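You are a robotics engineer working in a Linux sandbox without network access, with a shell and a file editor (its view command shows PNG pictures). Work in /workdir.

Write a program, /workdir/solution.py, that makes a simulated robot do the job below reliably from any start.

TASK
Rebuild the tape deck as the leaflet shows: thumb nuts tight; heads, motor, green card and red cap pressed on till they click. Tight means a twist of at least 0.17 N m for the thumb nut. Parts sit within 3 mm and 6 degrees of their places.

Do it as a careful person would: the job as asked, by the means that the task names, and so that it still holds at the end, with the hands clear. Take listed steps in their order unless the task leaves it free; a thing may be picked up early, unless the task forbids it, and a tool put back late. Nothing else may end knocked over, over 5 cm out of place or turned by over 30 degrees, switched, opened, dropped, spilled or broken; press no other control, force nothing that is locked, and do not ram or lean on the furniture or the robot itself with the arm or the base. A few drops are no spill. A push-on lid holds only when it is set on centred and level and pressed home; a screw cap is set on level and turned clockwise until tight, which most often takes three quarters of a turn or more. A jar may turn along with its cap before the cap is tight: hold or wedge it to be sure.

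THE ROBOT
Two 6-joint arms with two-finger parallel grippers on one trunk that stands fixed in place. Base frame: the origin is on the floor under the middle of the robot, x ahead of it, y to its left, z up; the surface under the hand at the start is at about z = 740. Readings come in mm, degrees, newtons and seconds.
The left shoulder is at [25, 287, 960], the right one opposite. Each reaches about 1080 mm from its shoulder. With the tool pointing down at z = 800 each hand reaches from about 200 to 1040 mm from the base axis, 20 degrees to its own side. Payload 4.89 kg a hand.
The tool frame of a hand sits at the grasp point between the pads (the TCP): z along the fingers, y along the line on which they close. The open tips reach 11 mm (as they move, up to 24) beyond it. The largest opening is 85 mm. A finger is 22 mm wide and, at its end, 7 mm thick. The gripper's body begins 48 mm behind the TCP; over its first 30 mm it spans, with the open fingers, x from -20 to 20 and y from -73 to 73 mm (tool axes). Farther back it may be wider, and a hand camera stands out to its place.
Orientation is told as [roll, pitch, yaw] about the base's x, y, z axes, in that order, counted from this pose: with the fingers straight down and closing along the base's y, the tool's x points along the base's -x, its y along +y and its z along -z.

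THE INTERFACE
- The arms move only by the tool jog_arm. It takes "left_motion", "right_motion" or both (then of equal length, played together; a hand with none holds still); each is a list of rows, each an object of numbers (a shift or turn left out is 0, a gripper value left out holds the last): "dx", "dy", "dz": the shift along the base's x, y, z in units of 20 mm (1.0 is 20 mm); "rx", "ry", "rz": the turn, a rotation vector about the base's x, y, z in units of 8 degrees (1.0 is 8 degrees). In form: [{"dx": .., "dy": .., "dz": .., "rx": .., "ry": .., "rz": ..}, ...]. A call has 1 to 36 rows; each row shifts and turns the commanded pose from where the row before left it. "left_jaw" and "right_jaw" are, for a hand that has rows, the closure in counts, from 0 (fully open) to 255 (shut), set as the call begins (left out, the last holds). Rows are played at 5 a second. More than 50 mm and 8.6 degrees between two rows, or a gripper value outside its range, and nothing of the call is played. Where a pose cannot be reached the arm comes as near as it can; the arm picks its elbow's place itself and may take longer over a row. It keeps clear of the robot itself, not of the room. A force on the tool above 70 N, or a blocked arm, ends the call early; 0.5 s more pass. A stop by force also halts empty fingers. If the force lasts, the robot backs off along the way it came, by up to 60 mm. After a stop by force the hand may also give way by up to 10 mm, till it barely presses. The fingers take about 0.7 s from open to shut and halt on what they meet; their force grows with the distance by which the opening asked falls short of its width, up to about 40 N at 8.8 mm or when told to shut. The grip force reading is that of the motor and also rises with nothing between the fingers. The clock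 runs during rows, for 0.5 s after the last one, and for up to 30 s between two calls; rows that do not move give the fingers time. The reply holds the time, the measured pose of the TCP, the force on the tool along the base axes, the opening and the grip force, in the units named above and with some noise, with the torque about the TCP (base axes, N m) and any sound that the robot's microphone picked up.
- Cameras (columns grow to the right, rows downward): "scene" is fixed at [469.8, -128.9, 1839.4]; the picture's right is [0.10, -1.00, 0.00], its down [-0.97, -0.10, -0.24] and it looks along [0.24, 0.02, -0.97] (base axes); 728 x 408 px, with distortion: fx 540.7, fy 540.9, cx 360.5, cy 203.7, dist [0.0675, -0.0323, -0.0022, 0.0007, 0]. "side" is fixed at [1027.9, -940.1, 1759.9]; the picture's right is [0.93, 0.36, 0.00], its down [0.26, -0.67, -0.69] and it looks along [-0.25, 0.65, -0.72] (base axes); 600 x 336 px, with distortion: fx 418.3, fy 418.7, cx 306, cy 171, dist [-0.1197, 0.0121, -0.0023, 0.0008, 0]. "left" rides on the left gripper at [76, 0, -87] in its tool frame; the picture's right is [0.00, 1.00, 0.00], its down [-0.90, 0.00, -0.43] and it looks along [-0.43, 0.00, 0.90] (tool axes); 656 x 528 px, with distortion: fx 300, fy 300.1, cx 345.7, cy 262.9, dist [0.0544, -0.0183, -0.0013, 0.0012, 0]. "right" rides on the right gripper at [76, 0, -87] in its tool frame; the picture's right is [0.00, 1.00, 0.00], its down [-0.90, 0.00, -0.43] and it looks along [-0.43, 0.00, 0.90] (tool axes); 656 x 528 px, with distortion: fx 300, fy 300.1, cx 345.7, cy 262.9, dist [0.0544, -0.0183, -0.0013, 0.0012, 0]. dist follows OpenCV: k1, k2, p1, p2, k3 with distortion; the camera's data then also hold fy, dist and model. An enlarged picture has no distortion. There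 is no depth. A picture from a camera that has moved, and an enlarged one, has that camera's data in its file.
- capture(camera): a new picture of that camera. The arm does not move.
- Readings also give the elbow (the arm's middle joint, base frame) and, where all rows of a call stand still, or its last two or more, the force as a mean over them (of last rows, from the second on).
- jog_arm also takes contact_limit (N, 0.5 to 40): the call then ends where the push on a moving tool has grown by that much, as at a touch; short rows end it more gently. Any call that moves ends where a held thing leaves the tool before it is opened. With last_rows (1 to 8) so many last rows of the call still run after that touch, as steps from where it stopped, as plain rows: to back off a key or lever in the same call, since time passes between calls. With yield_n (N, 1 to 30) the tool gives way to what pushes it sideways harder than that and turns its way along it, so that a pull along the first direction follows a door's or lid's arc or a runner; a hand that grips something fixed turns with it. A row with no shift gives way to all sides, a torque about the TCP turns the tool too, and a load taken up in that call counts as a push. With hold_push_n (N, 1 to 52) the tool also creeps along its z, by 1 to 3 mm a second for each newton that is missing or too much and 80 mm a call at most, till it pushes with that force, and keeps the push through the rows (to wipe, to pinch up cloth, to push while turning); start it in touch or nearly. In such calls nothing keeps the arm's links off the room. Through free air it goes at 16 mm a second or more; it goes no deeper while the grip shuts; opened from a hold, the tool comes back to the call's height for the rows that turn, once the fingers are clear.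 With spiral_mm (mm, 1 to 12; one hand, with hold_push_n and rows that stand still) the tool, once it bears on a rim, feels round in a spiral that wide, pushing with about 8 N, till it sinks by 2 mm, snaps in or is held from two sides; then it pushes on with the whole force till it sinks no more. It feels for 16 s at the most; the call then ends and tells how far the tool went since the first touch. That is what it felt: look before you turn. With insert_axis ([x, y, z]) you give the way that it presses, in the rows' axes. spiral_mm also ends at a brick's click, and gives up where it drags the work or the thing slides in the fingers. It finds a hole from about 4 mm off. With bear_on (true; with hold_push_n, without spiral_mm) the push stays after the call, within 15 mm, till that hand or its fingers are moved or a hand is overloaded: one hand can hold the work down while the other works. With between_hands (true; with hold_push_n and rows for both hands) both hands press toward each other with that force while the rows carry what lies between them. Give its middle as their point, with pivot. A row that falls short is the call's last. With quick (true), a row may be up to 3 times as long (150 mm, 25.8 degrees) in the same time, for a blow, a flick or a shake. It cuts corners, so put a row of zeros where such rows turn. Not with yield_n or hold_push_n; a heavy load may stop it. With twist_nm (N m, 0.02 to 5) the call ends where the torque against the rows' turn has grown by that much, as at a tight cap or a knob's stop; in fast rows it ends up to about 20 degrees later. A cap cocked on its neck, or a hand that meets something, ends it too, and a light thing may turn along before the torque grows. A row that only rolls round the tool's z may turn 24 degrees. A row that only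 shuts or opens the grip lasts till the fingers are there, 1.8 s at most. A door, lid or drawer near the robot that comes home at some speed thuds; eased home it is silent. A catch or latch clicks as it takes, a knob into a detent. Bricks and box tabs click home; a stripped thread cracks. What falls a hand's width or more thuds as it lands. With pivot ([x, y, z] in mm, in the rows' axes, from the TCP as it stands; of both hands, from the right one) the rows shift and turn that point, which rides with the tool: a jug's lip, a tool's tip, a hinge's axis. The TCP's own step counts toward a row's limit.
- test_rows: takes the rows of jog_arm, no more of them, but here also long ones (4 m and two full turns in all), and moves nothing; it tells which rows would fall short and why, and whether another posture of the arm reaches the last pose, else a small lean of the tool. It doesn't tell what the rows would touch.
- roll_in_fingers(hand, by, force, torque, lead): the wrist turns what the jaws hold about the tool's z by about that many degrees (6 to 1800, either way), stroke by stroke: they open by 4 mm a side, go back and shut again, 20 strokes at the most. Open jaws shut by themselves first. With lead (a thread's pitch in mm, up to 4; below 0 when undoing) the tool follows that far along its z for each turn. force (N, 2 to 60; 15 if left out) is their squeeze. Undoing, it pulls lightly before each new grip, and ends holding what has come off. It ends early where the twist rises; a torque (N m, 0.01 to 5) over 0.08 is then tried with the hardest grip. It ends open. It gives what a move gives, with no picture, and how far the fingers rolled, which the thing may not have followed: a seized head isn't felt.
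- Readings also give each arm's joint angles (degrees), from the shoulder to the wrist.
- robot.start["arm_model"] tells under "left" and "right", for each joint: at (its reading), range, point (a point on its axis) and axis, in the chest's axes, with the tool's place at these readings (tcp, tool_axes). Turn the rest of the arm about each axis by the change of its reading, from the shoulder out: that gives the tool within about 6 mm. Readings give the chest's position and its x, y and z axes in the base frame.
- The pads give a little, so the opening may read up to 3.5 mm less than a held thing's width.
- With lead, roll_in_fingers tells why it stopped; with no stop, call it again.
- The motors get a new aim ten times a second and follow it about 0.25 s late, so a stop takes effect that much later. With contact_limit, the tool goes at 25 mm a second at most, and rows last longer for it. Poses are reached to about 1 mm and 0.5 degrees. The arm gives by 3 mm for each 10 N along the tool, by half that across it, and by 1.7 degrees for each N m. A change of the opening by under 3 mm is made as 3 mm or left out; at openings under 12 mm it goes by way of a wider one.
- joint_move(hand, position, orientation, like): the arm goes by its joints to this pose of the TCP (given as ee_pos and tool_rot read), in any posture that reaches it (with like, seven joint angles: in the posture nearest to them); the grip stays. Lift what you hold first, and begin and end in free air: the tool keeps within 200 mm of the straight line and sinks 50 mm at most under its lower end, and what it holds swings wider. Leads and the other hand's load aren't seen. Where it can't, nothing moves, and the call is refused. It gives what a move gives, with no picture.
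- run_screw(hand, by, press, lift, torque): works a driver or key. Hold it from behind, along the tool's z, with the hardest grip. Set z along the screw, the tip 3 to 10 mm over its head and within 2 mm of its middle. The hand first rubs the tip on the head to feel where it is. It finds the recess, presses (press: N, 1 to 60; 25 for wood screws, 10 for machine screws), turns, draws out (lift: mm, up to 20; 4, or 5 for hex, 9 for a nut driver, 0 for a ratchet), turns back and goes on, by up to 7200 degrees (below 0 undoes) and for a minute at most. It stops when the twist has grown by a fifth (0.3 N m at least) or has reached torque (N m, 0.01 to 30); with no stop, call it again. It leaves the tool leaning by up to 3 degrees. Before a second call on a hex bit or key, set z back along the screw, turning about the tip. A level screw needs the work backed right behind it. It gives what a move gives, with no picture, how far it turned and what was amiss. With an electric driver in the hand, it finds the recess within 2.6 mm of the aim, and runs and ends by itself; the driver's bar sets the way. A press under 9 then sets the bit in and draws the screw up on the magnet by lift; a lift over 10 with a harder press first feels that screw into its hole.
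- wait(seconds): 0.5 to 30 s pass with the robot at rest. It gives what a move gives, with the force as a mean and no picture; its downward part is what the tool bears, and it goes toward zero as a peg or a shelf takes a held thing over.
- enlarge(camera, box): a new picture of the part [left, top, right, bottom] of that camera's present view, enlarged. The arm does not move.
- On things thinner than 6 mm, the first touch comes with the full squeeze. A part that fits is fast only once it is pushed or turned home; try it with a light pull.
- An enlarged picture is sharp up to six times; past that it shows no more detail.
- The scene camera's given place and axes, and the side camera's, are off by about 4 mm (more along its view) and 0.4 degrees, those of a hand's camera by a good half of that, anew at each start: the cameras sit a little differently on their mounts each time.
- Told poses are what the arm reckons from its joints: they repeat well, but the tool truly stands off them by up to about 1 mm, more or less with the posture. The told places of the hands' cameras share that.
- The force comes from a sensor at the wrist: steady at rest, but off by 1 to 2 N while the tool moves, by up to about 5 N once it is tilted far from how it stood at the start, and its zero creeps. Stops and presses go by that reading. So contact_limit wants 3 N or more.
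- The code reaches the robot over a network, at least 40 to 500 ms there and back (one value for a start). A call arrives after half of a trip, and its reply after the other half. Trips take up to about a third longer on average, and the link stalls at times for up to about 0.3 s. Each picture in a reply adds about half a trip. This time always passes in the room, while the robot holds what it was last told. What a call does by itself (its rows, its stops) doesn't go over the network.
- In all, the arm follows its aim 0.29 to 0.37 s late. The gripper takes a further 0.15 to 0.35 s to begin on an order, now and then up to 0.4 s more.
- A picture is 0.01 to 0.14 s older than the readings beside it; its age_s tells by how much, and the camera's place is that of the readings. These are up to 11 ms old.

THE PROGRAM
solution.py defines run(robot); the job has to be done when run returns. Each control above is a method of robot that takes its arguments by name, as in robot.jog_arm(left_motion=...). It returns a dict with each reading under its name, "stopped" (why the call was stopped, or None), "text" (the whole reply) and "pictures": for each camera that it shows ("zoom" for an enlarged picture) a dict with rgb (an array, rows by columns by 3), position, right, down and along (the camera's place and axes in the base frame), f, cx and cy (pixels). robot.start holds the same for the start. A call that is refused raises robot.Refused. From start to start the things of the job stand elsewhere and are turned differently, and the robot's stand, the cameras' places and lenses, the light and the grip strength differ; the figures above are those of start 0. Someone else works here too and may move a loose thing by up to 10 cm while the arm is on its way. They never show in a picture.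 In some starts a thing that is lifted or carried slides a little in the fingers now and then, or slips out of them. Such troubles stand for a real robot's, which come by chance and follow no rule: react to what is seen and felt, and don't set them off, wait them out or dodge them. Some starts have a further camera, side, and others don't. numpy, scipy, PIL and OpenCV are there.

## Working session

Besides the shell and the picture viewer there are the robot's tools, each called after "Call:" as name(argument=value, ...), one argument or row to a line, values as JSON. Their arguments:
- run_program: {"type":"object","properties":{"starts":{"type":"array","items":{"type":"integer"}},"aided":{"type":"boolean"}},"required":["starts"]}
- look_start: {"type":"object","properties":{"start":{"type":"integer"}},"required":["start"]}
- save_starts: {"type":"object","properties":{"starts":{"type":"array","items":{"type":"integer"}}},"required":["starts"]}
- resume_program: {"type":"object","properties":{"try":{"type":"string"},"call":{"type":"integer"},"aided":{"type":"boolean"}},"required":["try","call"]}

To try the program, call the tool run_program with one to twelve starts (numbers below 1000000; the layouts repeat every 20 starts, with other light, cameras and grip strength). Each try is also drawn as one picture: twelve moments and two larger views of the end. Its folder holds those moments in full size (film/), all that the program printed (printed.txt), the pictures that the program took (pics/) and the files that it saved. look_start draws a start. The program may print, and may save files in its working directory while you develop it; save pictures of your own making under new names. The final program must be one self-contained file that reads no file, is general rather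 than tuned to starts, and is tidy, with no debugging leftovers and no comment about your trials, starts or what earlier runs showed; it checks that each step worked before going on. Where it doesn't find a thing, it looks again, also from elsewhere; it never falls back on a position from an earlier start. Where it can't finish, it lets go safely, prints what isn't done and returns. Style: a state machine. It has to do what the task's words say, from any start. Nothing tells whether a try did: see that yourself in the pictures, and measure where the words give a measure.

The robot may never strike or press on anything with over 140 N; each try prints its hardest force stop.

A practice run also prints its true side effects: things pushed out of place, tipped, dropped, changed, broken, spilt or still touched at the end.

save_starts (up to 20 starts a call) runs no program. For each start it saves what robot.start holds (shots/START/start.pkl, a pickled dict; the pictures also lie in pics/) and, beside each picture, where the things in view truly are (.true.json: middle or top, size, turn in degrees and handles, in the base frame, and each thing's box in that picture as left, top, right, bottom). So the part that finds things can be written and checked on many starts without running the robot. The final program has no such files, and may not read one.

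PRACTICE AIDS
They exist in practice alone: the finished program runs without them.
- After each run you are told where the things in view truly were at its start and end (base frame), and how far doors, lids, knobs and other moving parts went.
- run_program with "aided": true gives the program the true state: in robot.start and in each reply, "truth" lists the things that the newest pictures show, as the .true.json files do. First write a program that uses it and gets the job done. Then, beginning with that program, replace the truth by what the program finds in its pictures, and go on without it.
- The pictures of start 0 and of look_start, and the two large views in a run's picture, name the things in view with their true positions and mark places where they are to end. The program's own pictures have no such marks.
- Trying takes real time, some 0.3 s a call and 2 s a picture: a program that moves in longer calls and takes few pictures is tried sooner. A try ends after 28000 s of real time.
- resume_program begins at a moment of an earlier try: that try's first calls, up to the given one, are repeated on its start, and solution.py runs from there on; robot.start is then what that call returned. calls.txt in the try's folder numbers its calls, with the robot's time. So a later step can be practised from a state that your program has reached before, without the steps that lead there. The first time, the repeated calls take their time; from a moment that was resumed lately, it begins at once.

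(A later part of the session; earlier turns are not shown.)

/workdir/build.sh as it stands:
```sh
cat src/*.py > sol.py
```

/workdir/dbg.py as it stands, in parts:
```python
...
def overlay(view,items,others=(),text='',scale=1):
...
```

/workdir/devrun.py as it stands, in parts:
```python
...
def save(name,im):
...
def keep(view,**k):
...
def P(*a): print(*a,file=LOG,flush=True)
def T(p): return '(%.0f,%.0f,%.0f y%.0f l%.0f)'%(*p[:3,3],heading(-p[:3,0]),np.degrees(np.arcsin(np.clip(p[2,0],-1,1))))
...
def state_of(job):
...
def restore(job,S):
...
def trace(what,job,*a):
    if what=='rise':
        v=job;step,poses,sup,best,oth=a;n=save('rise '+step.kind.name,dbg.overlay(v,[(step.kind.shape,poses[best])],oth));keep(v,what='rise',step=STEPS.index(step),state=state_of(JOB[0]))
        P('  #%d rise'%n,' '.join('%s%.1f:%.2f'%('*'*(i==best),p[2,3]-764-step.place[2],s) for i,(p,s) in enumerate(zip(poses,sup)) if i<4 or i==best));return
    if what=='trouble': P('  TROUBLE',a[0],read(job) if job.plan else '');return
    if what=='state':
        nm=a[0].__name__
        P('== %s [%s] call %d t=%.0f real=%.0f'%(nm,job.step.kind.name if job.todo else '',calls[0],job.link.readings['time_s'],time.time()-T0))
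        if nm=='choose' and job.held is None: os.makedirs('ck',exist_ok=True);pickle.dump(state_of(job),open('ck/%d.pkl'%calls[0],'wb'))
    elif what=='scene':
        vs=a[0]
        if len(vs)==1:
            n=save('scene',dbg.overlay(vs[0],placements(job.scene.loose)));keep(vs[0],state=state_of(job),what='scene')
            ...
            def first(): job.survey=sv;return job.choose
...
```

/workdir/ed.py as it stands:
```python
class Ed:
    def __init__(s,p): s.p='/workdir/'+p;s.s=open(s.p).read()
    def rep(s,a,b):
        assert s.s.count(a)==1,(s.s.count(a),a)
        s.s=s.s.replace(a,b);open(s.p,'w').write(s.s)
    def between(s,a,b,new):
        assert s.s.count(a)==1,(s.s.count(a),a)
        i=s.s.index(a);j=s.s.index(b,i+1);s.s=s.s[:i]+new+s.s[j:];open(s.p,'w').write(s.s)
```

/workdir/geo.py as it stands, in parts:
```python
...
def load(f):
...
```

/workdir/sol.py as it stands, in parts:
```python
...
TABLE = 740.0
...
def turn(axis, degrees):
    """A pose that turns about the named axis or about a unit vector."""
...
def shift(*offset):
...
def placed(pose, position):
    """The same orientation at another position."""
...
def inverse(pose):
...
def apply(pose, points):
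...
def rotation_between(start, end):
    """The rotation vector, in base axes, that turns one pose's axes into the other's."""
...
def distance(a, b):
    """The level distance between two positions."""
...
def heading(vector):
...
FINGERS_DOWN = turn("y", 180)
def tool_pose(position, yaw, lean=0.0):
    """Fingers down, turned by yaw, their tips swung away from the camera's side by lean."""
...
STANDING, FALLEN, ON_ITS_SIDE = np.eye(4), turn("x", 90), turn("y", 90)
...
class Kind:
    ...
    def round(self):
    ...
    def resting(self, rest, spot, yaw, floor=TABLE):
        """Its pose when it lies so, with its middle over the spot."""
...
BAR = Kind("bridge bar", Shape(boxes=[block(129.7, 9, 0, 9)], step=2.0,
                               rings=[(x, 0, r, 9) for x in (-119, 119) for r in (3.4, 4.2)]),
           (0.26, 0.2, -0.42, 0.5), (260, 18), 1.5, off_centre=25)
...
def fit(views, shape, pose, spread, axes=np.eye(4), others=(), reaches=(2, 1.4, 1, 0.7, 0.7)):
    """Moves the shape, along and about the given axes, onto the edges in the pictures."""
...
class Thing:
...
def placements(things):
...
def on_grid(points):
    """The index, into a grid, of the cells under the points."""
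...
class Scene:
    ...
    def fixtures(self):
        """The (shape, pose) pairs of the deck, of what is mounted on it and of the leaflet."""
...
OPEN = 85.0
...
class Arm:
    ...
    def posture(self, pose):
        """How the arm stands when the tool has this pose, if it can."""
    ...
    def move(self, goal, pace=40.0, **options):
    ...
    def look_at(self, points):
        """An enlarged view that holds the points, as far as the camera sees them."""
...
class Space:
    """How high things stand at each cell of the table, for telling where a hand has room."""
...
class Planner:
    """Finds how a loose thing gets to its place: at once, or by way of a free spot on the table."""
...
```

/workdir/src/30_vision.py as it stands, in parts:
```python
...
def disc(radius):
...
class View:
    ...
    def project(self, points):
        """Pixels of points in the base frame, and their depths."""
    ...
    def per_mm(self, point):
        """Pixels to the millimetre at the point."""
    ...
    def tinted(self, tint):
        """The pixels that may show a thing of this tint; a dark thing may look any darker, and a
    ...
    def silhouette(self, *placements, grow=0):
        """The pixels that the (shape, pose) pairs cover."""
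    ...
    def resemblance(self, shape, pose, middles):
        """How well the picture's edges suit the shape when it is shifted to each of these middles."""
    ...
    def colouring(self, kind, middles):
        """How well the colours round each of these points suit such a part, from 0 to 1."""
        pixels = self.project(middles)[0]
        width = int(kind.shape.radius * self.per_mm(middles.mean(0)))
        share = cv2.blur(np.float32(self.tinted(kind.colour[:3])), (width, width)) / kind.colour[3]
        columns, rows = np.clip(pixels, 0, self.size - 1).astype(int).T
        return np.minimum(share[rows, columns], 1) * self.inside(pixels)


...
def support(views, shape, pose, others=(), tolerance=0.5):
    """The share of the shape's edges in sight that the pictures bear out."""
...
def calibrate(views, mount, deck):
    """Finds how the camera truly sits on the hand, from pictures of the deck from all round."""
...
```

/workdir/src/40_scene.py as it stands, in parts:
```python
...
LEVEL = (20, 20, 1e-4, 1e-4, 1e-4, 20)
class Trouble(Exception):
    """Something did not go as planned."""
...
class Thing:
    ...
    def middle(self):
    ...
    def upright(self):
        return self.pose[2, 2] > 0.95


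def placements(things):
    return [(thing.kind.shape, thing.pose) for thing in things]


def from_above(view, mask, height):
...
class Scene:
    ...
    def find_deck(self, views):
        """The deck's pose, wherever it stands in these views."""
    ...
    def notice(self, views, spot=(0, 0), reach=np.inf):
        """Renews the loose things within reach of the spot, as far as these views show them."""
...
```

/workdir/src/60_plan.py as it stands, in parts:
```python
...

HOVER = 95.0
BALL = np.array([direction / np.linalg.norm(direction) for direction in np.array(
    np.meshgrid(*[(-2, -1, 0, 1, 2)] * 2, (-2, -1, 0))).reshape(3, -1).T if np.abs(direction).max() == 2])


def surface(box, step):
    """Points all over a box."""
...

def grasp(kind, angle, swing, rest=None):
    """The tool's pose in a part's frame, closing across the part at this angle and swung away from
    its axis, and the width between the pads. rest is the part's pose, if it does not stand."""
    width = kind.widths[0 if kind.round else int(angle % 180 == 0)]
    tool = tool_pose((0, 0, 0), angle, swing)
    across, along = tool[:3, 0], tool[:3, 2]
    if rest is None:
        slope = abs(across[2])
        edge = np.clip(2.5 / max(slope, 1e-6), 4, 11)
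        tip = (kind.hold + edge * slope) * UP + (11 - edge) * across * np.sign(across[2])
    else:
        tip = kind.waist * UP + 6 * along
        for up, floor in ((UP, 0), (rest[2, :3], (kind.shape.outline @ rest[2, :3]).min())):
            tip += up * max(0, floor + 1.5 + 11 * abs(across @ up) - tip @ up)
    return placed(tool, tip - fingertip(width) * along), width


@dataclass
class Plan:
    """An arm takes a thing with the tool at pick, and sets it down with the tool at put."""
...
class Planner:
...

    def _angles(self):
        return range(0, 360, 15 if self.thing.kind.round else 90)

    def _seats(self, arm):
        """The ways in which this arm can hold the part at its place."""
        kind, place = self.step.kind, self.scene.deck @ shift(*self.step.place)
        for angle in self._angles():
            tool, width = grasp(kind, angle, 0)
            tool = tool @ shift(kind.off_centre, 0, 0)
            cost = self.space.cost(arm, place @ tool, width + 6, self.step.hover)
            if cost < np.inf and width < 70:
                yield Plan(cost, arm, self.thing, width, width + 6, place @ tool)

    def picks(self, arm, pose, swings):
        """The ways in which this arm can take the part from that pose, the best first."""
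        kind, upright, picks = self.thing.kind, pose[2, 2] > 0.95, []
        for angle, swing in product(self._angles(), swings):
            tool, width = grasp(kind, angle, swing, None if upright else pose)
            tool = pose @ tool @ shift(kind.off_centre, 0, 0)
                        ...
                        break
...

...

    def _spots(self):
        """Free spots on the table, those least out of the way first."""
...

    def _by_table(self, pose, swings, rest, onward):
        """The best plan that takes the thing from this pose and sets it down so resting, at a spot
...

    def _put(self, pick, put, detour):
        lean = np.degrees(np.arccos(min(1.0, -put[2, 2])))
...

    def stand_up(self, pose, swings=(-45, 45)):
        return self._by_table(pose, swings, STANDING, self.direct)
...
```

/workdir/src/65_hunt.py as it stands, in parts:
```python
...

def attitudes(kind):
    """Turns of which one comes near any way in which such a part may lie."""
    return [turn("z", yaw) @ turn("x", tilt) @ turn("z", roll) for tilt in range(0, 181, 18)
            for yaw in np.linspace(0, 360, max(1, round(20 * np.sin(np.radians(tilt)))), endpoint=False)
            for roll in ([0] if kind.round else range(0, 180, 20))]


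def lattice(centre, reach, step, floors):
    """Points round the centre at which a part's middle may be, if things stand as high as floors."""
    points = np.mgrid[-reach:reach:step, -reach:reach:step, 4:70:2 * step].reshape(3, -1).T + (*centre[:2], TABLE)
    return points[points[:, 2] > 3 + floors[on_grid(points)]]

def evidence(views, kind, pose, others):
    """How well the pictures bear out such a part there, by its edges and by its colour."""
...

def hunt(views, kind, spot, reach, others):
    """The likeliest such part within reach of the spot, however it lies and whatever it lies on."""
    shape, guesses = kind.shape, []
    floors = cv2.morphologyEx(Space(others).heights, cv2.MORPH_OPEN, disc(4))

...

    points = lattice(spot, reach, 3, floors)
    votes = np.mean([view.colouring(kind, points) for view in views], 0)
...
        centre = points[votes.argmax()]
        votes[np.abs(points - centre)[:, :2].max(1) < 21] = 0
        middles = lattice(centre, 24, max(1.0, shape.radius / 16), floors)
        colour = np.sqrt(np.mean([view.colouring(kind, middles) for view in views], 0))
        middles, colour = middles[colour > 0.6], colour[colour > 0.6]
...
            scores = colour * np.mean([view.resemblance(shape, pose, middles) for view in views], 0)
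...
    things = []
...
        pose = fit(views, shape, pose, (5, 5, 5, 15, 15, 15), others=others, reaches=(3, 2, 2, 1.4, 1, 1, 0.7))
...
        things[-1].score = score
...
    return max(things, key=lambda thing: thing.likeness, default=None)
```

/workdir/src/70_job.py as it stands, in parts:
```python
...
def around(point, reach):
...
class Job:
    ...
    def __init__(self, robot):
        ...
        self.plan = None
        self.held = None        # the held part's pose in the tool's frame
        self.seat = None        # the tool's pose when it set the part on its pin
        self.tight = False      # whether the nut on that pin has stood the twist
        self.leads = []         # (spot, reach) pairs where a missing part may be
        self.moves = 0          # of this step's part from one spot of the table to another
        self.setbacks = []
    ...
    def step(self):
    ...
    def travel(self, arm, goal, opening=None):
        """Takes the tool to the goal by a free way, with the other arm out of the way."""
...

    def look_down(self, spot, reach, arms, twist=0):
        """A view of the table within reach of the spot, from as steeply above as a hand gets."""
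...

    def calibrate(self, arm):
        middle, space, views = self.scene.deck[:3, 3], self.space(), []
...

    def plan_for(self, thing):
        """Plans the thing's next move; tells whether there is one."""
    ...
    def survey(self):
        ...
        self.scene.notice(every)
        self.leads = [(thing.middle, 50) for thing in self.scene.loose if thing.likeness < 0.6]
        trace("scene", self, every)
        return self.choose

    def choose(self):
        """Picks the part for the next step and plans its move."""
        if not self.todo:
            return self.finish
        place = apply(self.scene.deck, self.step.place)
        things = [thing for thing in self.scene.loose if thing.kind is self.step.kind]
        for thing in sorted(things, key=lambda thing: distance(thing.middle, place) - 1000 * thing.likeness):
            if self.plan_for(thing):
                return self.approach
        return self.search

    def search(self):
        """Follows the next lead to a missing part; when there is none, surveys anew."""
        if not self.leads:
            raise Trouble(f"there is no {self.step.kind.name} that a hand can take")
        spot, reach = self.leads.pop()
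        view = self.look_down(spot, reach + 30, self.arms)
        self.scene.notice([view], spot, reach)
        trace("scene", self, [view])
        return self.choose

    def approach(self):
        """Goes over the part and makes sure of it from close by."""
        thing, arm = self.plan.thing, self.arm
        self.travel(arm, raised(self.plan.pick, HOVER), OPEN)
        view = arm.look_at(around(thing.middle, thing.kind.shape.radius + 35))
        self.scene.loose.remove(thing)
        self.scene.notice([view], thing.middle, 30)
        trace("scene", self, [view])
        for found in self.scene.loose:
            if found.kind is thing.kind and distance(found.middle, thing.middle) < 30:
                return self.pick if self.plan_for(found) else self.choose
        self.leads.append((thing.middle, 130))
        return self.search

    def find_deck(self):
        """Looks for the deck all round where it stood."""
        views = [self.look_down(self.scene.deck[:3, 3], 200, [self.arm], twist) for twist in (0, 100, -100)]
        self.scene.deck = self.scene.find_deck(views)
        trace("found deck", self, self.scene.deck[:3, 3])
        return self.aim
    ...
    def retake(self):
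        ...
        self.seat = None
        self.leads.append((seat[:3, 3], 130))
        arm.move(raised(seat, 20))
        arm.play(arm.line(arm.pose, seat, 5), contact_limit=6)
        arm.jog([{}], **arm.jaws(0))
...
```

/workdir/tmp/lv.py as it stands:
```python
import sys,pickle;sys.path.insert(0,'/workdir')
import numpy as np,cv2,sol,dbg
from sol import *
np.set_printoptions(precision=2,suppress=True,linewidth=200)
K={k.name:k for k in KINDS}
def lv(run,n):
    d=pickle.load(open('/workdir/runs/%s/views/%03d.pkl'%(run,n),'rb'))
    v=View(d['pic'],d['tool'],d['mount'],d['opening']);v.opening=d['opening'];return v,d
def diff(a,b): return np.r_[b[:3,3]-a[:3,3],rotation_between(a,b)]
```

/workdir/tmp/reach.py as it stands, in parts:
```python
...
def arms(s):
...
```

```bash
cd /workdir && python3 - <<'EOF'
from ed import Ed
e=Ed('src/65_hunt.py')
e.between('''def hunt(views''','''    hunt.things''','''def hunt(views, kind, spot, reach, others):
    """The likeliest such part within reach of the spot, however it lies and whatever it lies on."""
    shape, guesses = kind.shape, []
    floors = cv2.morphologyEx(Space(others).heights, cv2.MORPH_OPEN, disc(4))

    def afloat(pose):
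        outline = apply(pose, shape.outline)
        return (outline[:, 2] > floors[on_grid(outline)] - 3).mean()

    points = lattice(spot, reach, 3, floors)
    votes = np.mean([view.colouring(kind, points) for view in views], 0)
    while len(votes) and votes.max() > 0.4:
        centre = points[votes.argmax()]
        votes[np.abs(points - centre)[:, :2].max(1) < 21] = 0
        middles = lattice(centre, 24, max(1.0, shape.radius / 16), floors)
        colour = np.sqrt(np.mean([view.colouring(kind, middles) for view in views], 0))
        middles, colour = middles[colour > 0.6], colour[colour > 0.6]
        for attitude in attitudes(kind) if len(middles) else ():
            pose = placed(attitude, middles[colour.argmax()]) @ shift(*-shape.middle)
            scores = colour * np.mean([view.resemblance(shape, pose, middles) for view in views], 0)
            pose = placed(attitude, middles[scores.argmax()]) @ shift(*-shape.middle)
            guesses.append((scores.max() * afloat(pose), pose))
    things = []
    for score, pose in sorted(guesses, key=lambda guess: -guess[0])[:30]:
        pose = fit(views, shape, pose, (5, 5, 5, 15, 15, 15), others=others, reaches=(3, 2, 2, 1.4, 1, 1, 0.7))
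        things.append(Thing(kind, pose, evidence(views, kind, pose, others) * afloat(pose)))
        things[-1].score = score
''')
e.rep('len(guesses) // 6','len(guesses) // len(attitudes(kind))')
EOF
sh build.sh; python3 tmp/t_hunt.py 026_start51 | awk '/windows/{n=0} n++<4'
```

```text
audio head 17s windows 2
     [912.6 -35.7 751.4] [-0.1  -0.99  0.07] 0.41 0.72
     [909.2 -38.5 744.6] [ 0.98 -0.09  0.15] 0.44 0.61
     [909.8 -38.7 743.9] [ 0.97 -0.08  0.21] 0.45 0.60
motor 123s windows 90
     [764.8  52.2 781.5] [0.01 0.01 1.  ] 0.45 0.69
     [764.8  52.2 781.4] [0.01 0.01 1.  ] 0.46 0.69
     [765.2  53.2 778.8] [ 0.04 -0.02  1.  ] 0.49 0.66
black reel table 12s windows 7
     [761.  -76.8 784. ] [-0.01  0.44  0.9 ] 0.64 0.51
     [761.  -76.9 783.8] [-0.    0.46  0.89] 0.61 0.50
     [760.8 -83.4 768.5] [-0.02 -0.39 -0.92] 0.62 0.45
small gear 7s windows 2
     [689.   -6.5 770.9] [-0.01 -0.03  1.  ] 0.61 0.63
     [688.8  -6.5 771.1] [0.03 0.05 1.  ] 0.50 0.61
     [690.3  -7.3 772. ] [ 0.27 -0.11  0.96] 0.48 0.49
thumb nut 9s windows 11
     [779.9   7.6 776.6] [-0.53  0.85  0.01] 0.42 0.84
     [779.7   9.2 776.7] [-0.53  0.83  0.15] 0.34 0.64
     [780.3   7.3 778.3] [ 0.08 -0.51  0.86] 0.37 0.49
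green card 69s windows 9
     [934.2  60.6 744.5] [ 0.32  0.94 -0.05] 0.43 0.79
     [934.2  60.6 744.6] [ 0.33  0.94 -0.07] 0.43 0.79
     [934.2  60.6 744.6] [ 0.33  0.94 -0.07] 0.47 0.79
large cam gear 72s windows 60
     [769.6  53.6 805.7] [-0.05  0.03  1.  ] 0.40 0.65
     [769.6  53.6 805.6] [-0.05  0.02  1.  ] 0.39 0.64
     [770.1  53.3 794.5] [ 0.05 -0.01 -1.  ] 0.43 0.61
```

View /workdir/tmp/o.png

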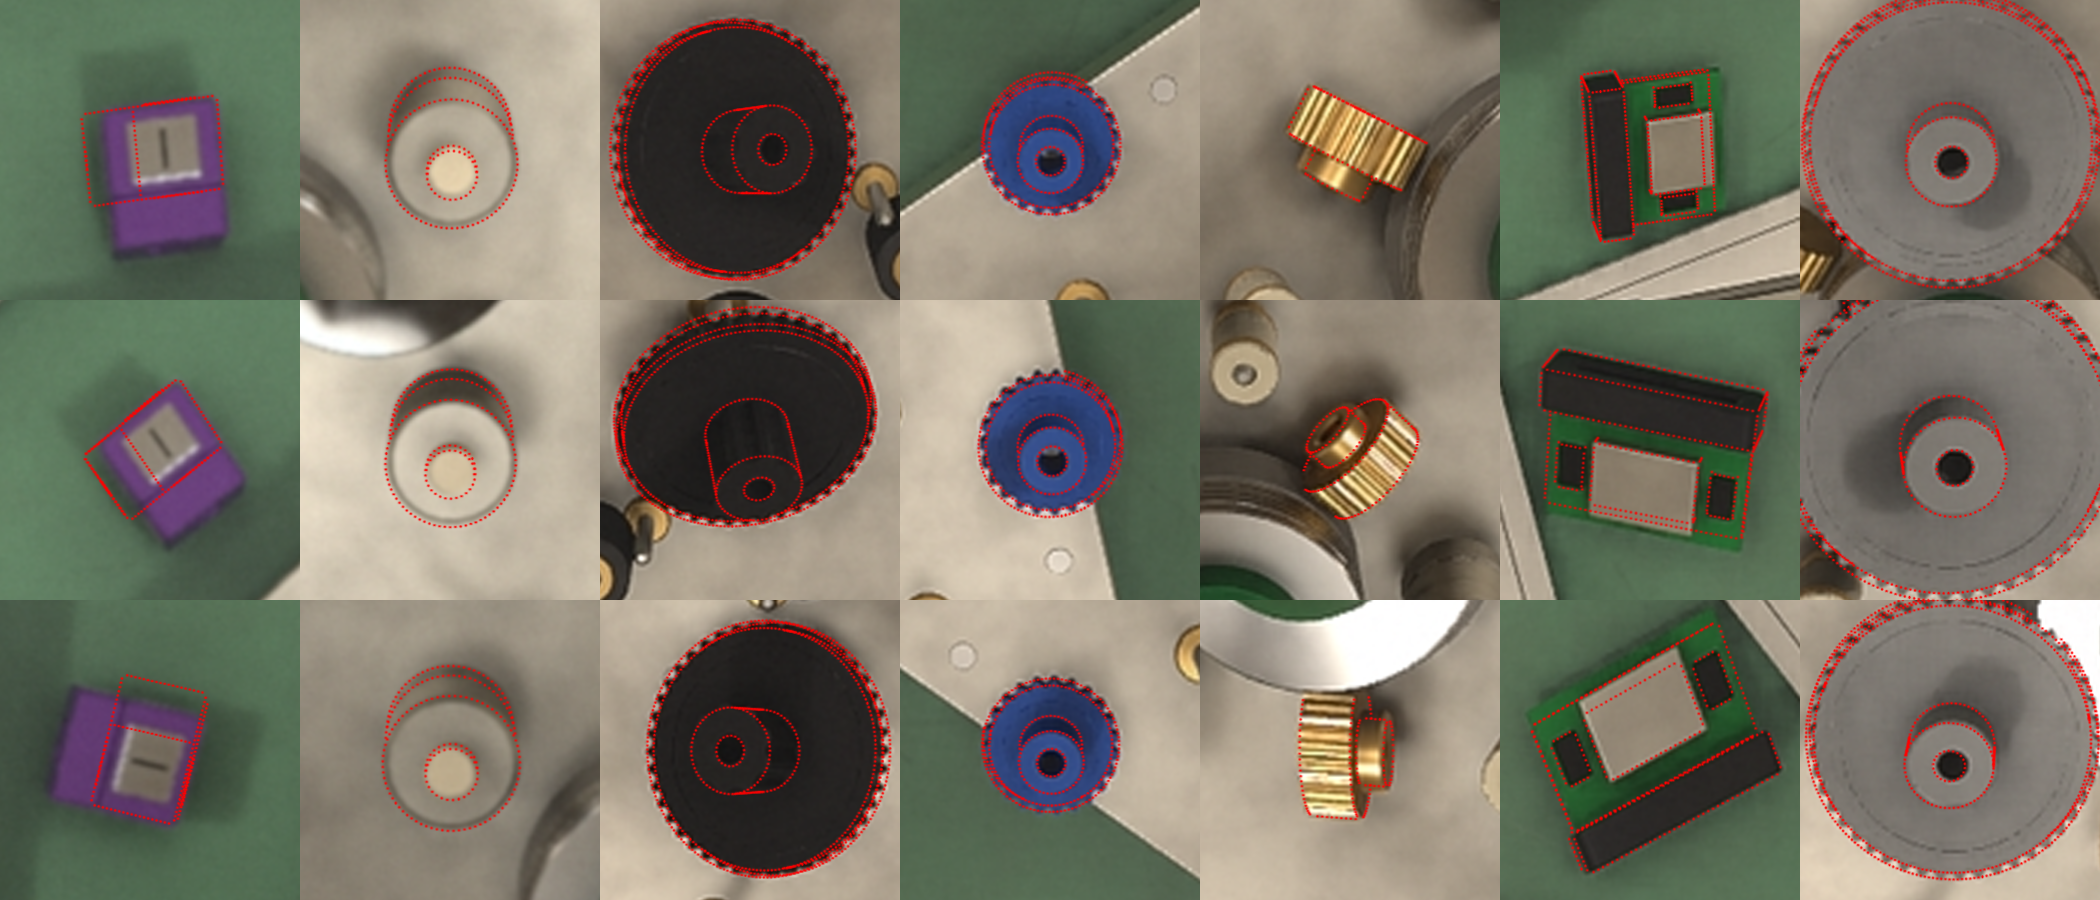

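```bash
cd /workdir && cat > tmp/t2.py <<'EOF'
import sys,glob,time;sys.path.insert(0,'/workdir/tmp')
from lv import *
import devrun
class J: arms=[]
vd=[lv('026_start51',n) for n in (3,4,5)];vs=[v for v,d in vd];d=vd[0][1];j=J();devrun.restore(j,d['state']);sc=j.scene;kind=K[d['kind']]
oth=sc.fixtures()+placements(sc.loose)
for yaw in (85,-95):
  p=kind.resting(FALLEN,(908,-37),yaw);p=fit(vs,kind.shape,p,(5,5,5,15,15,15),others=oth)
  m=apply(p,kind.shape.middle)
  print(m,p[:3,2],evidence(vs,kind,p,oth),[support([v],kind.shape,p,oth,.75) for v in vs],[v.resemblance(kind.shape,p,m[None]) for v in vs],[v.colouring(kind,m[None]) for v in vs],[v.tinted(kind.colour[:3])[v.silhouette((kind.shape,p))].mean() for v in vs])
  ims=[cv2.getRectSubPix(dbg.overlay(v,[(kind.shape,p)],oth,scale=4),(300,300),tuple(v.project(m)[0]*4)) for v in vs]
  cv2.imwrite('tmp/o%d.png'%(yaw>0),np.hstack(ims))
print(sc.leaflet)
EOF
python3 tmp/t2.py; python3 -c "
import cv2,numpy as np
cv2.imwrite('/workdir/tmp/o.png',np.vstack([cv2.imread('/workdir/tmp/o%d.png'%i) for i in (0,1)]))"
```

```text
[909.33 -38.64 743.62] [ 0.99 -0.09  0.15] 0.8218828626331103 [0.87749183177948, 0.8479294180870056, 0.8911480903625488] [array([0.64]), array([0.62]), array([0.6])] [array([0.51], dtype=float32), array([0.68], dtype=float32), array([0.46], dtype=float32)] [np.float64(0.3449550977284733), np.float64(0.36802721088435375), np.float64(0.3626373626373626)]
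[908.22 -38.57 743.03] [-0.99  0.1  -0.02] 0.6003255507613368 [0.653937041759491, 0.5794182419776917, 0.6434589624404907] [array([0.44]), array([0.43]), array([0.46])] [array([0.49], dtype=float32), array([0.57], dtype=float32), array([0.43], dtype=float32)] [np.float64(0.3605985037406484), np.float64(0.396484375), np.float64(0.36108048511576624)]
[[  1.     0.01   0.   959.01]
 [ -0.01   1.     0.    32.01]
 [  0.     0.     1.   740.  ]
 [  0.     0.     0.     1.  ]]
```

View /workdir/tmp/o.png

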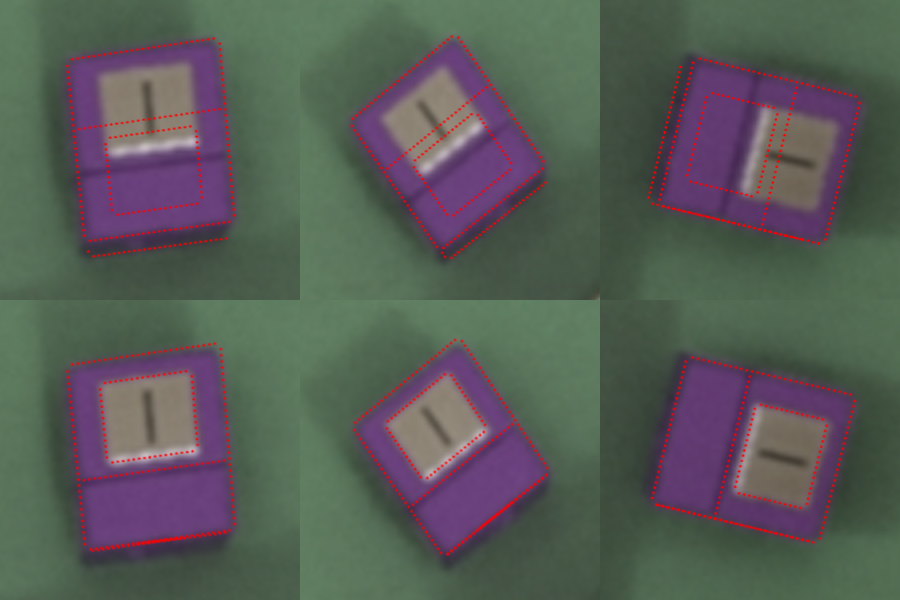

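```bash
cd /workdir && python3 - <<'EOF'
from ed import Ed
e=Ed('src/65_hunt.py')
e.between('''def attitudes(kind):''','''def lattice(''','''def attitudes(kind):
    """Turns of which one comes near any way in which such a part may lie."""
    if kind is BAR:
        return [turn("z", yaw) @ turn("y", pitch) @ turn("x", roll)
                for yaw, pitch, roll in product(range(0, 180, 3), range(-16, 17, 8), (0, 90))]
    return [turn("z", yaw) @ turn("x", tilt) @ turn("z", roll) for tilt in range(0, 181, 18)
            for yaw in np.linspace(0, 360, max(1, round(20 * np.sin(np.radians(tilt)))), endpoint=False)
            for roll in ([0] if kind.round else range(0, 180, 20))]


''')
e.between('''    things = []
''','''    hunt.things''','''    poses = [fit(views, shape, pose, (5, 5, 5, 15, 15, 15), others=others, reaches=(3, 2, 2, 1.4, 1, 1, 0.7))
             for _, pose in sorted(guesses, key=lambda guess: -guess[0])[:30]]
    things = [Thing(kind, pose, evidence(views, kind, pose, others) * afloat(pose)) for pose in poses]
    for thing in things[:]:
        if thing.upright and abs(thing.pose[2, 3] - TABLE) < 5:
            pose = fit(views, shape, kind.resting(STANDING, thing.middle, heading(thing.pose[:3, 0])), LEVEL, others=others)
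            things.append(Thing(kind, pose, 1.1 * evidence(views, kind, pose, others)))
''')
e.rep('''    hunt.things = things, len(guesses) // len(attitudes(kind))
    return max(things, key=lambda thing: thing.likeness, default=None)
''','''    trace("hunt", views, kind, spot, reach, others, things)
    return max((thing for thing in things if thing.likeness > 0.35), key=lambda thing: thing.likeness, default=None)
''')
e=Ed('src/30_vision.py')
e.rep('''        width = int(kind.shape.radius * self.per_mm(middles.mean(0)))''','''        width = int(min(kind.shape.radius, kind.widths[-1]) * self.per_mm(middles.mean(0))) + 1''')
e=Ed('src/40_scene.py')
e.rep('''        return self.pose[2, 2] > 0.95
''','''        return self.pose[2, 2] > 0.95

    @property
    def standing(self):
        """Whether it stands on the table as it will stand on the deck."""
        return self.pose[2, 2] > 0.9999 and abs(self.pose[2, 3] - TABLE) < 0.1
''')
e=Ed('src/60_plan.py')
e.rep('''HOVER = 95.0
''','''HOVER = 95.0
SWINGS = (0, *(sign * swing for swing in range(15, 70, 10) for sign in (1, -1)))
# Where the fingers have no room: how far to each side of the part they open, and how far the
# hand keeps aside and back.
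GRIPS = [(gap, aside, back) for back in (0, 4) for aside in (0, 7, -7) for gap in (6.0, 3.5)]
''')
e.between('''    def picks(self, arm''','''    def _spots(self):''','''    def picks(self, arm, pose, swings, grips=GRIPS):
        """The ways in which this arm can take the part from that pose, the best first."""
        kind, picks = self.thing.kind, []
        for angle, swing in product(self._angles(), swings):
            tool, width = grasp(kind, angle, swing, pose if kind.rests and pose[2, 2] < 0.9 else None)
            tool = pose @ tool @ shift(kind.off_centre, 0, 0)
            if tool[2, 2] > -0.4 or width > 70 or not arm.posture(tool):
                continue
            lean, slope = np.degrees(np.arccos(min(1.0, -tool[2, 2]))), abs(tool[2, 1])
            turning = np.linalg.norm(rotation_between(arm.pose, tool)) / 200
            for gap, aside, back in grips:
                pick = tool @ shift(aside, 0, -back)
                cost = self.space.cost(arm, pick, width + 2 * gap) if 20 * slope < gap else np.inf
                if cost < np.inf:
                    cost += 6 - gap + abs(aside) / 2 + back + 15 * slope + turning + (lean / 30) ** 2
                    picks.append(Plan(cost, arm, self.thing, width, width + 2 * gap, pick))
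                    break
        return sorted(picks, key=lambda pick: pick.cost)

    def direct(self, pose):
        plans = [replace(pick, cost=pick.cost + seat.cost + distance(arm.pose[:3, 3], pose[:3, 3]) / 500,
                         put=seat.pick, mounts=True)
                 for arm in {seat.arm for seat in self.seats} for pick in self.picks(arm, pose, [0], GRIPS[:2])
                 for seat in self.seats if seat.arm is arm and seat.width == pick.width]
        return min(plans, key=lambda plan: plan.cost, default=None)

''')
e.between('''    def _by_table(self''','''    def _put(self''','''    def _by_table(self, pose, swings, rests, onward, grips=GRIPS):
        """The best plan that takes the thing from this pose and sets it down in one of these
        rests, at a spot from which onward finds a next move."""
        kind, picks, best = self.thing.kind, {}, None
        for arm in self.arms:
            for pick in self.picks(arm, pose, swings, grips):
                held = inverse(pick.pick) @ pose
                if kind.round:
                    held = held @ turn("z", heading(inverse(held)[:3, 1]))
                picks.setdefault((arm, *np.round(held[:3, 2], 1)), (pick, held))
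        picks = sorted(picks.values(), key=lambda entry: entry[0].cost)[:8]
        for detour, spot in self._spots() if picks else ():
            if best and detour + picks[0][0].cost + 2 > best.cost:
                break
            goals = [kind.resting(rest, spot, yaw) for rest in rests for yaw in range(0, 360, 30)]
            plans = [(min((self._put(pick, goal @ inverse(held), detour) for pick, held in picks),
                          key=lambda plan: plan.cost), goal) for goal in goals]
            for plan, goal in sorted(plans, key=lambda entry: entry[0].cost):
                if plan.cost < (best.cost if best else np.inf) and onward(goal):
                    best = plan
        return best

''')
i=e.s.index('    def stand_up(self');e.s=e.s[:i]+'''    def stand_up(self, pose, swings=(-45, 45), grips=GRIPS[:1]):
        return self._by_table(pose, swings, [STANDING], self.direct, grips)

    def plan(self):
        """The next move of the thing, or None if no hand can take it where it lies."""
        pose = self.thing.pose
        rests = [rest @ turn("z", half) for rest in self.thing.kind.rests for half in (0, 180)]
        return ((self.thing.standing and self.direct(pose)) or self.stand_up(pose, SWINGS, GRIPS)
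                or (rests and self._by_table(pose, range(-150, 151, 10), rests, self.stand_up)) or None)
'''
open(e.p,'w').write(e.s)
e=Ed('src/70_job.py')
e.rep('''        self.moves = 0          # of''','''        self.fallen = set()     # the kinds of which a part has fallen, and so may lie any way
        self.moves = 0          # of''')
e.between('''    def look_down(self''','''    def calibrate(self''','''    def look_down(self, spot, reach, arms, twist=0, slant=0):
        """A view of all within reach of the spot, as nearly from that side and at that slant as a
        hand gets."""
        spot, space, options = np.array([*spot[:2], min(spot[2], TABLE + 40)]), self.space(), []
        for arm, lean, aside in product(arms, (0, -15, 15, -30, 30, 45), (0, 40, -40, 140, -140)):
            pose = tool_pose(spot, heading(spot - arm.base) + twist + aside, lean) @ shift(0, 0, -100 - reach)
            room = space.room(arm, pose, OPEN)
            if room and room[2] > 20:
                options.append((abs(lean - slant) + max(lean - slant, 0) + abs(aside) / 10
                                + distance(arm.pose[:3, 3], spot) / 50, arm, pose))
        if not options:
            raise Trouble("no camera gets over the spot")
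        _, arm, pose = min(options, key=lambda option: option[0])
        self.travel(arm, pose, OPEN if self.held is None else None)
        return arm.look_at(around(spot, reach))

    def look_round(self, spot, reach, arms, slant=0):
        return [self.look_down(spot, reach, arms, twist, slant) for twist in (0, 110, -110)]

''')
e.rep('''        self.leads = [(thing.middle, 50) for thing in self.scene.loose if thing.likeness < 0.6]
''','''        self.leads = [(apply(self.scene.leaflet, (-20, aside, 0)), 130) for aside in (-130, 130)]
        self.leads.append((self.scene.deck[:3, 3], 170))
        self.leads += [(thing.middle, 50) for thing in sorted(self.scene.loose, key=lambda thing: -thing.likeness)
                       if thing.likeness < 0.75]
''')
e.between('''    def choose(self):''','''    def approach(self):''','''    def choose(self):
        """Picks the part for the next step and plans its move."""
        if not self.todo:
            return self.finish
        place, things = apply(self.scene.deck, self.step.place), self.candidates()
        if things and self.step.kind in self.fallen:
            return self.inspect
        for thing in sorted(things, key=lambda thing: distance(thing.middle, place) - 1000 * thing.likeness):
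            if self.plan_for(thing):
                return self.approach
        return self.search

    def search(self):
        """Follows the next lead to a missing part: on the bare table first, and then on the deck
        and against other things. When there is no lead, it surveys anew."""
        kind = self.step.kind
        if not self.leads:
            raise Trouble(f"there is no {kind.name} that a hand can take")
        spot, reach = self.leads.pop()
        view = self.look_down(spot, reach + 30, self.arms)
        self.scene.notice([view], spot, reach)
        trace("scene", self, [view])
        if len(self.candidates()) < sum(step.kind is kind for step in self.todo):
            views = self.look_round(spot, reach + 10, self.arms, 15)
            if self.scene.add_hunted(views, kind, spot, reach):
                self.fallen.add(kind)
        return self.choose

    def inspect(self):
        """Finds from three sides how the last found part of a kind that has fallen lies."""
        thing = self.candidates()[-1]
        views = self.look_round(thing.middle, thing.kind.shape.radius + 25, self.arms, 15)
        self.scene.loose.remove(thing)
        found = self.scene.add_hunted(views, thing.kind, thing.middle, 21)
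        if not found:
            raise Trouble(f"the {thing.kind.name} is not where it seemed to be")
        if not self.plan_for(found):
            raise Trouble(f"no hand can take the {thing.kind.name} where it lies")
        return self.pick

''')
e.rep('''    def plan_for(self, thing):''','''    def candidates(self):
        return [thing for thing in self.scene.loose if thing.kind is self.step.kind]

    def hunt(self, views, spot, reach):
        """Adds the step's part to the loose things, if the views show one more near the spot."""
        scene, kind = self.scene, self.step.kind
        sure = [thing for thing in scene.loose if thing.likeness > 0.6 or thing.kind is kind]
        found = hunt(views, kind, spot, reach, scene.fixtures() + placements(sure))
        if found:
            scene.loose = [thing for thing in scene.loose if thing in sure
                           or distance(thing.middle, found.middle) > kind.shape.radius + 10] + [found]
            self.fallen.add(kind)
        return found

    def plan_for(self, thing):''')
e.rep('''            views = self.look_round(spot, reach + 10, self.arms, 15)
            if self.scene.add_hunted(views, kind, spot, reach):
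                self.fallen.add(kind)
''','''            self.hunt(self.look_round(spot, reach + 10, self.arms, 15), spot, reach)
''')
e.rep('self.scene.add_hunted(views, thing.kind, thing.middle, 21)','self.hunt(views, thing.middle, 21)')
e.rep('''        views = [self.look_down(self.scene.deck[:3, 3], 200, [self.arm], twist) for twist in (0, 100, -100)]
        self.scene.deck = self.scene.find_deck(views)
''','''        self.scene.deck = self.scene.find_deck(self.look_round(self.scene.deck[:3, 3], 200, [self.arm]))
''')
e.rep('''            self.held = None
            self.leads.append((self.arm.pose[:3, 3], 130))
''','''            self.held = None
            self.fallen.add(self.step.kind)
            self.leads.append((self.arm.pose[:3, 3], 130))
''')
e.rep('''        self.leads.append((seat[:3, 3], 130))
''','''        self.leads.append((seat[:3, 3], 130))
        self.fallen.add(step.kind)
''')
e=Ed('devrun.py')
e.rep('''    if what=='trouble':''','''    if what=='hunt':
        vs=job;kind,spot,reach,oth,things=a;things=sorted(things,key=lambda t:-t.likeness);ns=[]
        for v in vs: ns.append(save('hunt',dbg.overlay(v,[(kind.shape,t.pose) for t in things[:1]],oth)));keep(v,what='wide',kind=kind.name,spot=spot,reach=reach,state=state_of(JOB[0]),truth=JOB[0].link.readings.get('truth'))
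        seen=[]
        for t in things:
            if all(np.linalg.norm(t.middle-q.middle)>3 or t.pose[:3,2]@q.pose[:3,2]<.95 for q in seen): seen.append(t)
        P('  #%d hunt'%ns[0],' | '.join('%s %s %.2f'%(t.middle.round(),t.pose[:3,2],t.likeness) for t in seen[:3]));return
    if what=='trouble':''')
EOF
sh build.sh; python3 -c "import sol"; cat tmp/pl2.py
```

```text
import sys,time,pickle;sys.path[:0]=['/workdir','/workdir/tmp']
import devrun
from sol import *
from reach import arms
def desc(p):
    return '%s %.1f w%.0f %s>%s'%(p.arm.name[0],p.cost,p.width,devrun.T(p.pick),devrun.T(p.put))
class J: pass
for run,c in (('019_start41',232),('019_start46',170)):
    j=J();j.arms=arms(0);devrun.restore(j,pickle.load(open('/workdir/runs/%s/ck/%d.pkl'%(run,c),'rb')));sc=j.scene
    for st in j.todo:
        t=[t for t in sc.loose if t.kind is st.kind][0];out=[];t0=time.time()
        for k in range(4):
            p=Planner(sc,j.arms,t,st).plan()
            if not p: out.append('NONE');break
            if p.mounts: out.append(desc(p) if p.cost>4 else 'ok');break
            out.append(desc(p));t.pose=p.put@inverse(p.pick)@t.pose
        sc.loose.remove(t);sc.mounted.append(st)
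        if out!=['ok']: print('  ',st.kind.name,'%.1fs'%(time.time()-t0),' | '.join(out))
```

```bash
cd /workdir && cat > tmp/pl3.py <<'EOF'
import sys,time,pickle;sys.path[:0]=['/workdir','/workdir/tmp']
import devrun
from sol import *
from reach import arms
def desc(p):
    return '%s %.1f w%.0f %s>%s'%(p.arm.name[0],p.cost,p.width,devrun.T(p.pick),devrun.T(p.put))
class J: pass
rng=np.random.default_rng(int(sys.argv[1]));mode=sys.argv[2]
j=J();j.arms=arms(0);devrun.restore(j,pickle.load(open('/workdir/runs/020_start5%s/ck/53.pkl'%sys.argv[1][0],'rb')));sc=j.scene
for st in j.todo:
    t=[t for t in sc.loose if t.kind is st.kind][0];k=t.kind;sc.loose.remove(t)
    sp=Space(sc.fixtures()+placements(sc.loose))
    rests={'inv':[turn('x',180)],'deck':[STANDING,*k.rests],'lie':k.rests}[mode] 
    for rest in rests if (k.rests or mode=='deck') and k is not BAR else []:
        for tr in range(500):
            if mode=='deck': pose=k.resting(rest,apply(sc.deck,(rng.uniform(-130,130),rng.uniform(-90,90),0)),rng.uniform(0,360),764)
            else: pose=k.resting(rest,(rng.uniform(500,930),rng.uniform(-420,420)),rng.uniform(0,360))
            o=apply(pose,k.shape.outline);pts=np.vstack([o,(o+o.mean(0))/2,o.mean(0)])
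            if sp.heights[on_grid(pts)].max()<o[:,2].min()+.1: break
        else: print(k.name,'no room');continue
        q=Thing(k,pose,1);out=[];t0=time.time()
        for n in range(4):
            p=Planner(sc,j.arms,q,st).plan()
            if not p: out.append('NONE '+str(q.middle.round()));break
            if p.mounts: out.append('ok');break
            out.append(desc(p) if len(sys.argv)>3 else '%.0f'%p.cost);q.pose=p.put@inverse(p.pick)@q.pose
        print('  ',st.kind.name,round(rest[2,2]),'%.1fs'%(time.time()-t0),' | '.join(out))
    sc.mounted.append(st)
EOF
python3 tmp/pl3.py 0 inv; python3 tmp/pl3.py 2 deck; python3 tmp/pl2.py
```

```text
   dull drum half 1 0.6s 2 | ok
   shiny drum half 1 0.6s 2 | ok
   thumb nut 1 1.9s 4 | ok
   thumb nut 0 6.7s 20 | ok
   pinch roller 1 2.1s 2 | ok
   pinch roller 0 4.0s 5 | 6 | ok
   guide roller 1 0.8s 1 | ok
   guide roller 0 7.7s 23 | 5 | ok
   guide roller 1 0.8s 1 | ok
   guide roller 0 4.8s 20 | ok
   audio head 1 0.4s 2 | ok
   audio head 0 14.8s 3 | 6 | ok
   audio head 0 3.5s 14 | 6 | ok
   erase head 1 0.4s 6 | ok
   erase head 0 3.7s 6 | ok
   erase head 0 0.4s NONE [639. 125. 771.]
   red cap 1 2.4s 4 | ok
   red cap 0 4.7s NONE [734. 117. 770.]
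   green card 1 0.2s 2 | ok
   green card 0 5.4s 7 | ok
   motor 1 1.4s 1 | ok
   motor 0 9.1s 21 | 6 | ok
   black reel table 1 1.2s 1 | ok
   idler gear 1 1.4s 1 | ok
   white reel table 1 0.8s 1 | ok
   small gear 1 1.7s 1 | ok
   large cam gear 1 1.6s 1 | ok
   thumb nut 1 2.2s 3 | ok
   thumb nut 0 21.2s 5 | 5 | ok
   thumb nut 1 2.1s 1 | ok
   thumb nut 0 0.7s NONE [641.  45. 776.]
   erase head 2.2s l 10.9 w16 (812,230,767 y161 l-25)>(785,243,761 y60 l65) | ok
   red cap 4.6s l 2.2 w13 (843,262,765 y-0 l-0)>(650,275,765 y0 l-0) | r 5.7 w13 (650,275,765 y0 l-0)>(831,-140,815 y17 l0)
   green card 3.5s l 6.2 w40 (679,191,764 y3 l-50)>(694,200,765 y-0 l45) | l 4.4 w8 (675,200,780 y-90 l-0)>(855,25,806 y-88 l-0)
   motor 4.2s r 5.7 w24 (635,-244,765 y-58 l45)>(637,-225,768 y-0 l-45) | ok
   black reel table 0.6s l 3.1 w17 (1000,276,773 y0 l-25)>(920,175,773 y-0 l-25) | ok
   small gear 2.4s l 2.0 w13 (793,355,770 y0 l-0)>(700,225,770 y-0 l-0) | r 5.5 w13 (700,225,770 y-0 l-0)>(795,-179,796 y2 l0)
   large cam gear 2.0s l 1.9 w16 (826,153,770 y-0 l-0)>(675,200,770 y-0 l-0) | ok
   thumb nut 6.7s r 4.3 w25 (983,-481,768 y-15 l-25)>(845,125,768 y-0 l-25) | ok
   audio head 4.9s r 1.7 w22 (899,-382,765 y16 l0)>(875,-325,765 y-90 l-0) | r 6.3 w22 (875,-338,766 y-90 l45)>(857,-275,766 y-0 l-45) | ok
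   erase head 4.3s r 6.0 w16 (544,257,766 y69 l-45)>(541,241,766 y-30 l45) | ok
   green card 4.6s l 5.9 w40 (698,250,764 y15 l50)>(681,225,765 y-0 l-45) | ok
   motor 5.7s r 6.3 w24 (806,-460,765 y-87 l45)>(712,-225,768 y-0 l-45) | okTraceback (most recent call last):
  File "/workdir/tmp/pl3.py", line 11, in <module>
    t=[t for t in sc.loose if t.kind is st.kind][0];k=t.kind;sc.loose.remove(t)
      ~~~~~~~~~~~~~~~~~~~~~~~~~~~~~~~~~~~~~~~~~~^^^
IndexError: list index out of range
```

```bash
cd /workdir && python3 - <<'EOF'
from ed import Ed
e=Ed('src/60_plan.py')
e.between('''def grasp(kind, angle''','''    if rest is None:''','''def grasp(kind, tool, rest=None):
    """The pose, in a part's frame, at which a tool that is turned so holds the part, and the width
    between the pads. rest is the part's pose, if it does not stand."""
    across, closing, along = tool[:3, :3].T
    width = 2 * kind.waist if abs(closing[2]) > 0.5 else kind.widths[-1 if abs(closing[1]) > 0.5 else 0]
''')
e.rep('''@dataclass
class Plan:''','''def sidewise(kind, swings):
    """The tool's turns, in a part's frame, for closing on its sides, swung so far from its axis."""
    return [tool_pose((0, 0, 0), angle, swing) for angle in range(0, 360, 15 if kind.round else 90) for swing in swings]


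ENDWISE = [turn("z", angle) @ turn("x", side) @ FINGERS_DOWN for angle in range(0, 360, 15) for side in (90, -90)]


@dataclass
class Plan:''')
e.rep('''    def _angles(self):
        return range(0, 360, 15 if self.thing.kind.round else 90)

''','')
e.rep('''        for angle in self._angles():
            tool, width = grasp(kind, angle, 0)
''','''        for tool in sidewise(kind, [0]):
            tool, width = grasp(kind, tool)
''')
e.rep('''    def picks(self, arm, pose, swings, grips=GRIPS):''','''    def picks(self, arm, pose, tools, grips):''')
e.rep('''        for angle, swing in product(self._angles(), swings):
            tool, width = grasp(kind, angle, swing, pose if''','''        for tool in tools:
            tool, width = grasp(kind, tool, pose if''')
e.rep('''        plans = [replace(pick, cost''','''        tools = sidewise(self.thing.kind, [0])
        plans = [replace(pick, cost''')
e.rep('self.picks(arm, pose, [0], GRIPS[:2])','self.picks(arm, pose, tools, GRIPS[:2])')
e.rep('def _by_table(self, pose, swings, rests, onward, grips=GRIPS):','def _by_table(self, pose, tools, grips, rests, onward):')
e.rep('self.picks(arm, pose, swings, grips)','self.picks(arm, pose, tools, grips)')
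e.rep('heading(inverse(held)[:3, 1]))','heading(inverse(held)[:3, 2]) + 90)')
i=e.s.index('    def stand_up(self');e.s=e.s[:i]+'''    def stand_up(self, pose, swings=(-45, 45), grips=GRIPS[:1]):
        return self._by_table(pose, sidewise(self.thing.kind, swings), grips, [STANDING], self.direct)

    def lay_down(self, pose):
        kind = self.thing.kind
        rests = [rest @ turn("z", half) for rest in kind.rests for half in ((0,) if kind.round else (0, 180))]
        tools = sidewise(kind, range(-150, 151, 10)) + ENDWISE
        return self._by_table(pose, tools, GRIPS, rests, self.stand_up) if rests else None

    def plan(self):
        """The next move of the thing, or None if no hand can take it where it lies."""
        pose = self.thing.pose
        return (self.thing.standing and self.direct(pose)) or self.stand_up(pose, SWINGS, GRIPS) or self.lay_down(pose)
'''
open(e.p,'w').write(e.s)
EOF
sh build.sh; python3 tmp/pl3.py 21 inv v; python3 tmp/pl3.py 2 deck | grep -v ' 1 [0-9.]*s [0-9]* | ok'
```

```text
   thumb nut -1 4.9s r 9.7 w25 (524,112,762 y173 l60)>(587,292,767 y30 l-30) | l 5.5 w25 (616,309,765 y30 l45)>(587,300,765 y-0 l-45) | ok
   pinch roller -1 11.1s NONE [ 791. -254.  751.]
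   guide roller -1 10.1s NONE [ 927. -244.  750.]
   guide roller -1 11.7s NONE [ 801. -234.  750.]
   audio head -1 11.0s NONE [ 910. -134.  752.]
   erase head -1 11.5s NONE [782. -50. 752.]
   red cap -1 14.2s NONE [761. -59. 745.]
   green card -1 7.8s NONE [ 837. -263.  755.]
   motor -1 12.0s NONE [ 587. -277.  756.]
   thumb nut -1 25.9s r 6.9 w25 (632,-409,765 y-6 l50)>(632,-275,765 y-0 l-40) | r 6.4 w25 (668,-275,765 y0 l45)>(637,-275,765 y-0 l-45) | ok
   thumb nut -1 21.8s l 6.3 w25 (663,275,765 y-40 l-50)>(715,309,765 y30 l40) | l 8.2 w25 (686,292,767 y30 l-35)>(712,307,764 y30 l55) | ok
   thumb nut 0 6.4s 20 | ok
   pinch roller 0 4.0s 5 | 6 | ok
   guide roller 0 7.1s 4 | 6 | ok
   guide roller 0 4.6s 20 | ok
   audio head 0 14.5s 2 | 6 | ok
   audio head 0 3.6s 4 | 6 | ok
   erase head 0 3.4s 6 | ok
   erase head 0 2.8s 5 | 6 | ok
   red cap 0 5.4s 7 | 5 | ok
   green card 0 5.0s 7 | ok
   motor 0 4.4s 4 | 6 | ok
   thumb nut 0 19.6s 5 | 5 | ok
   thumb nut 0 7.7s 6 | 7 | ok
```

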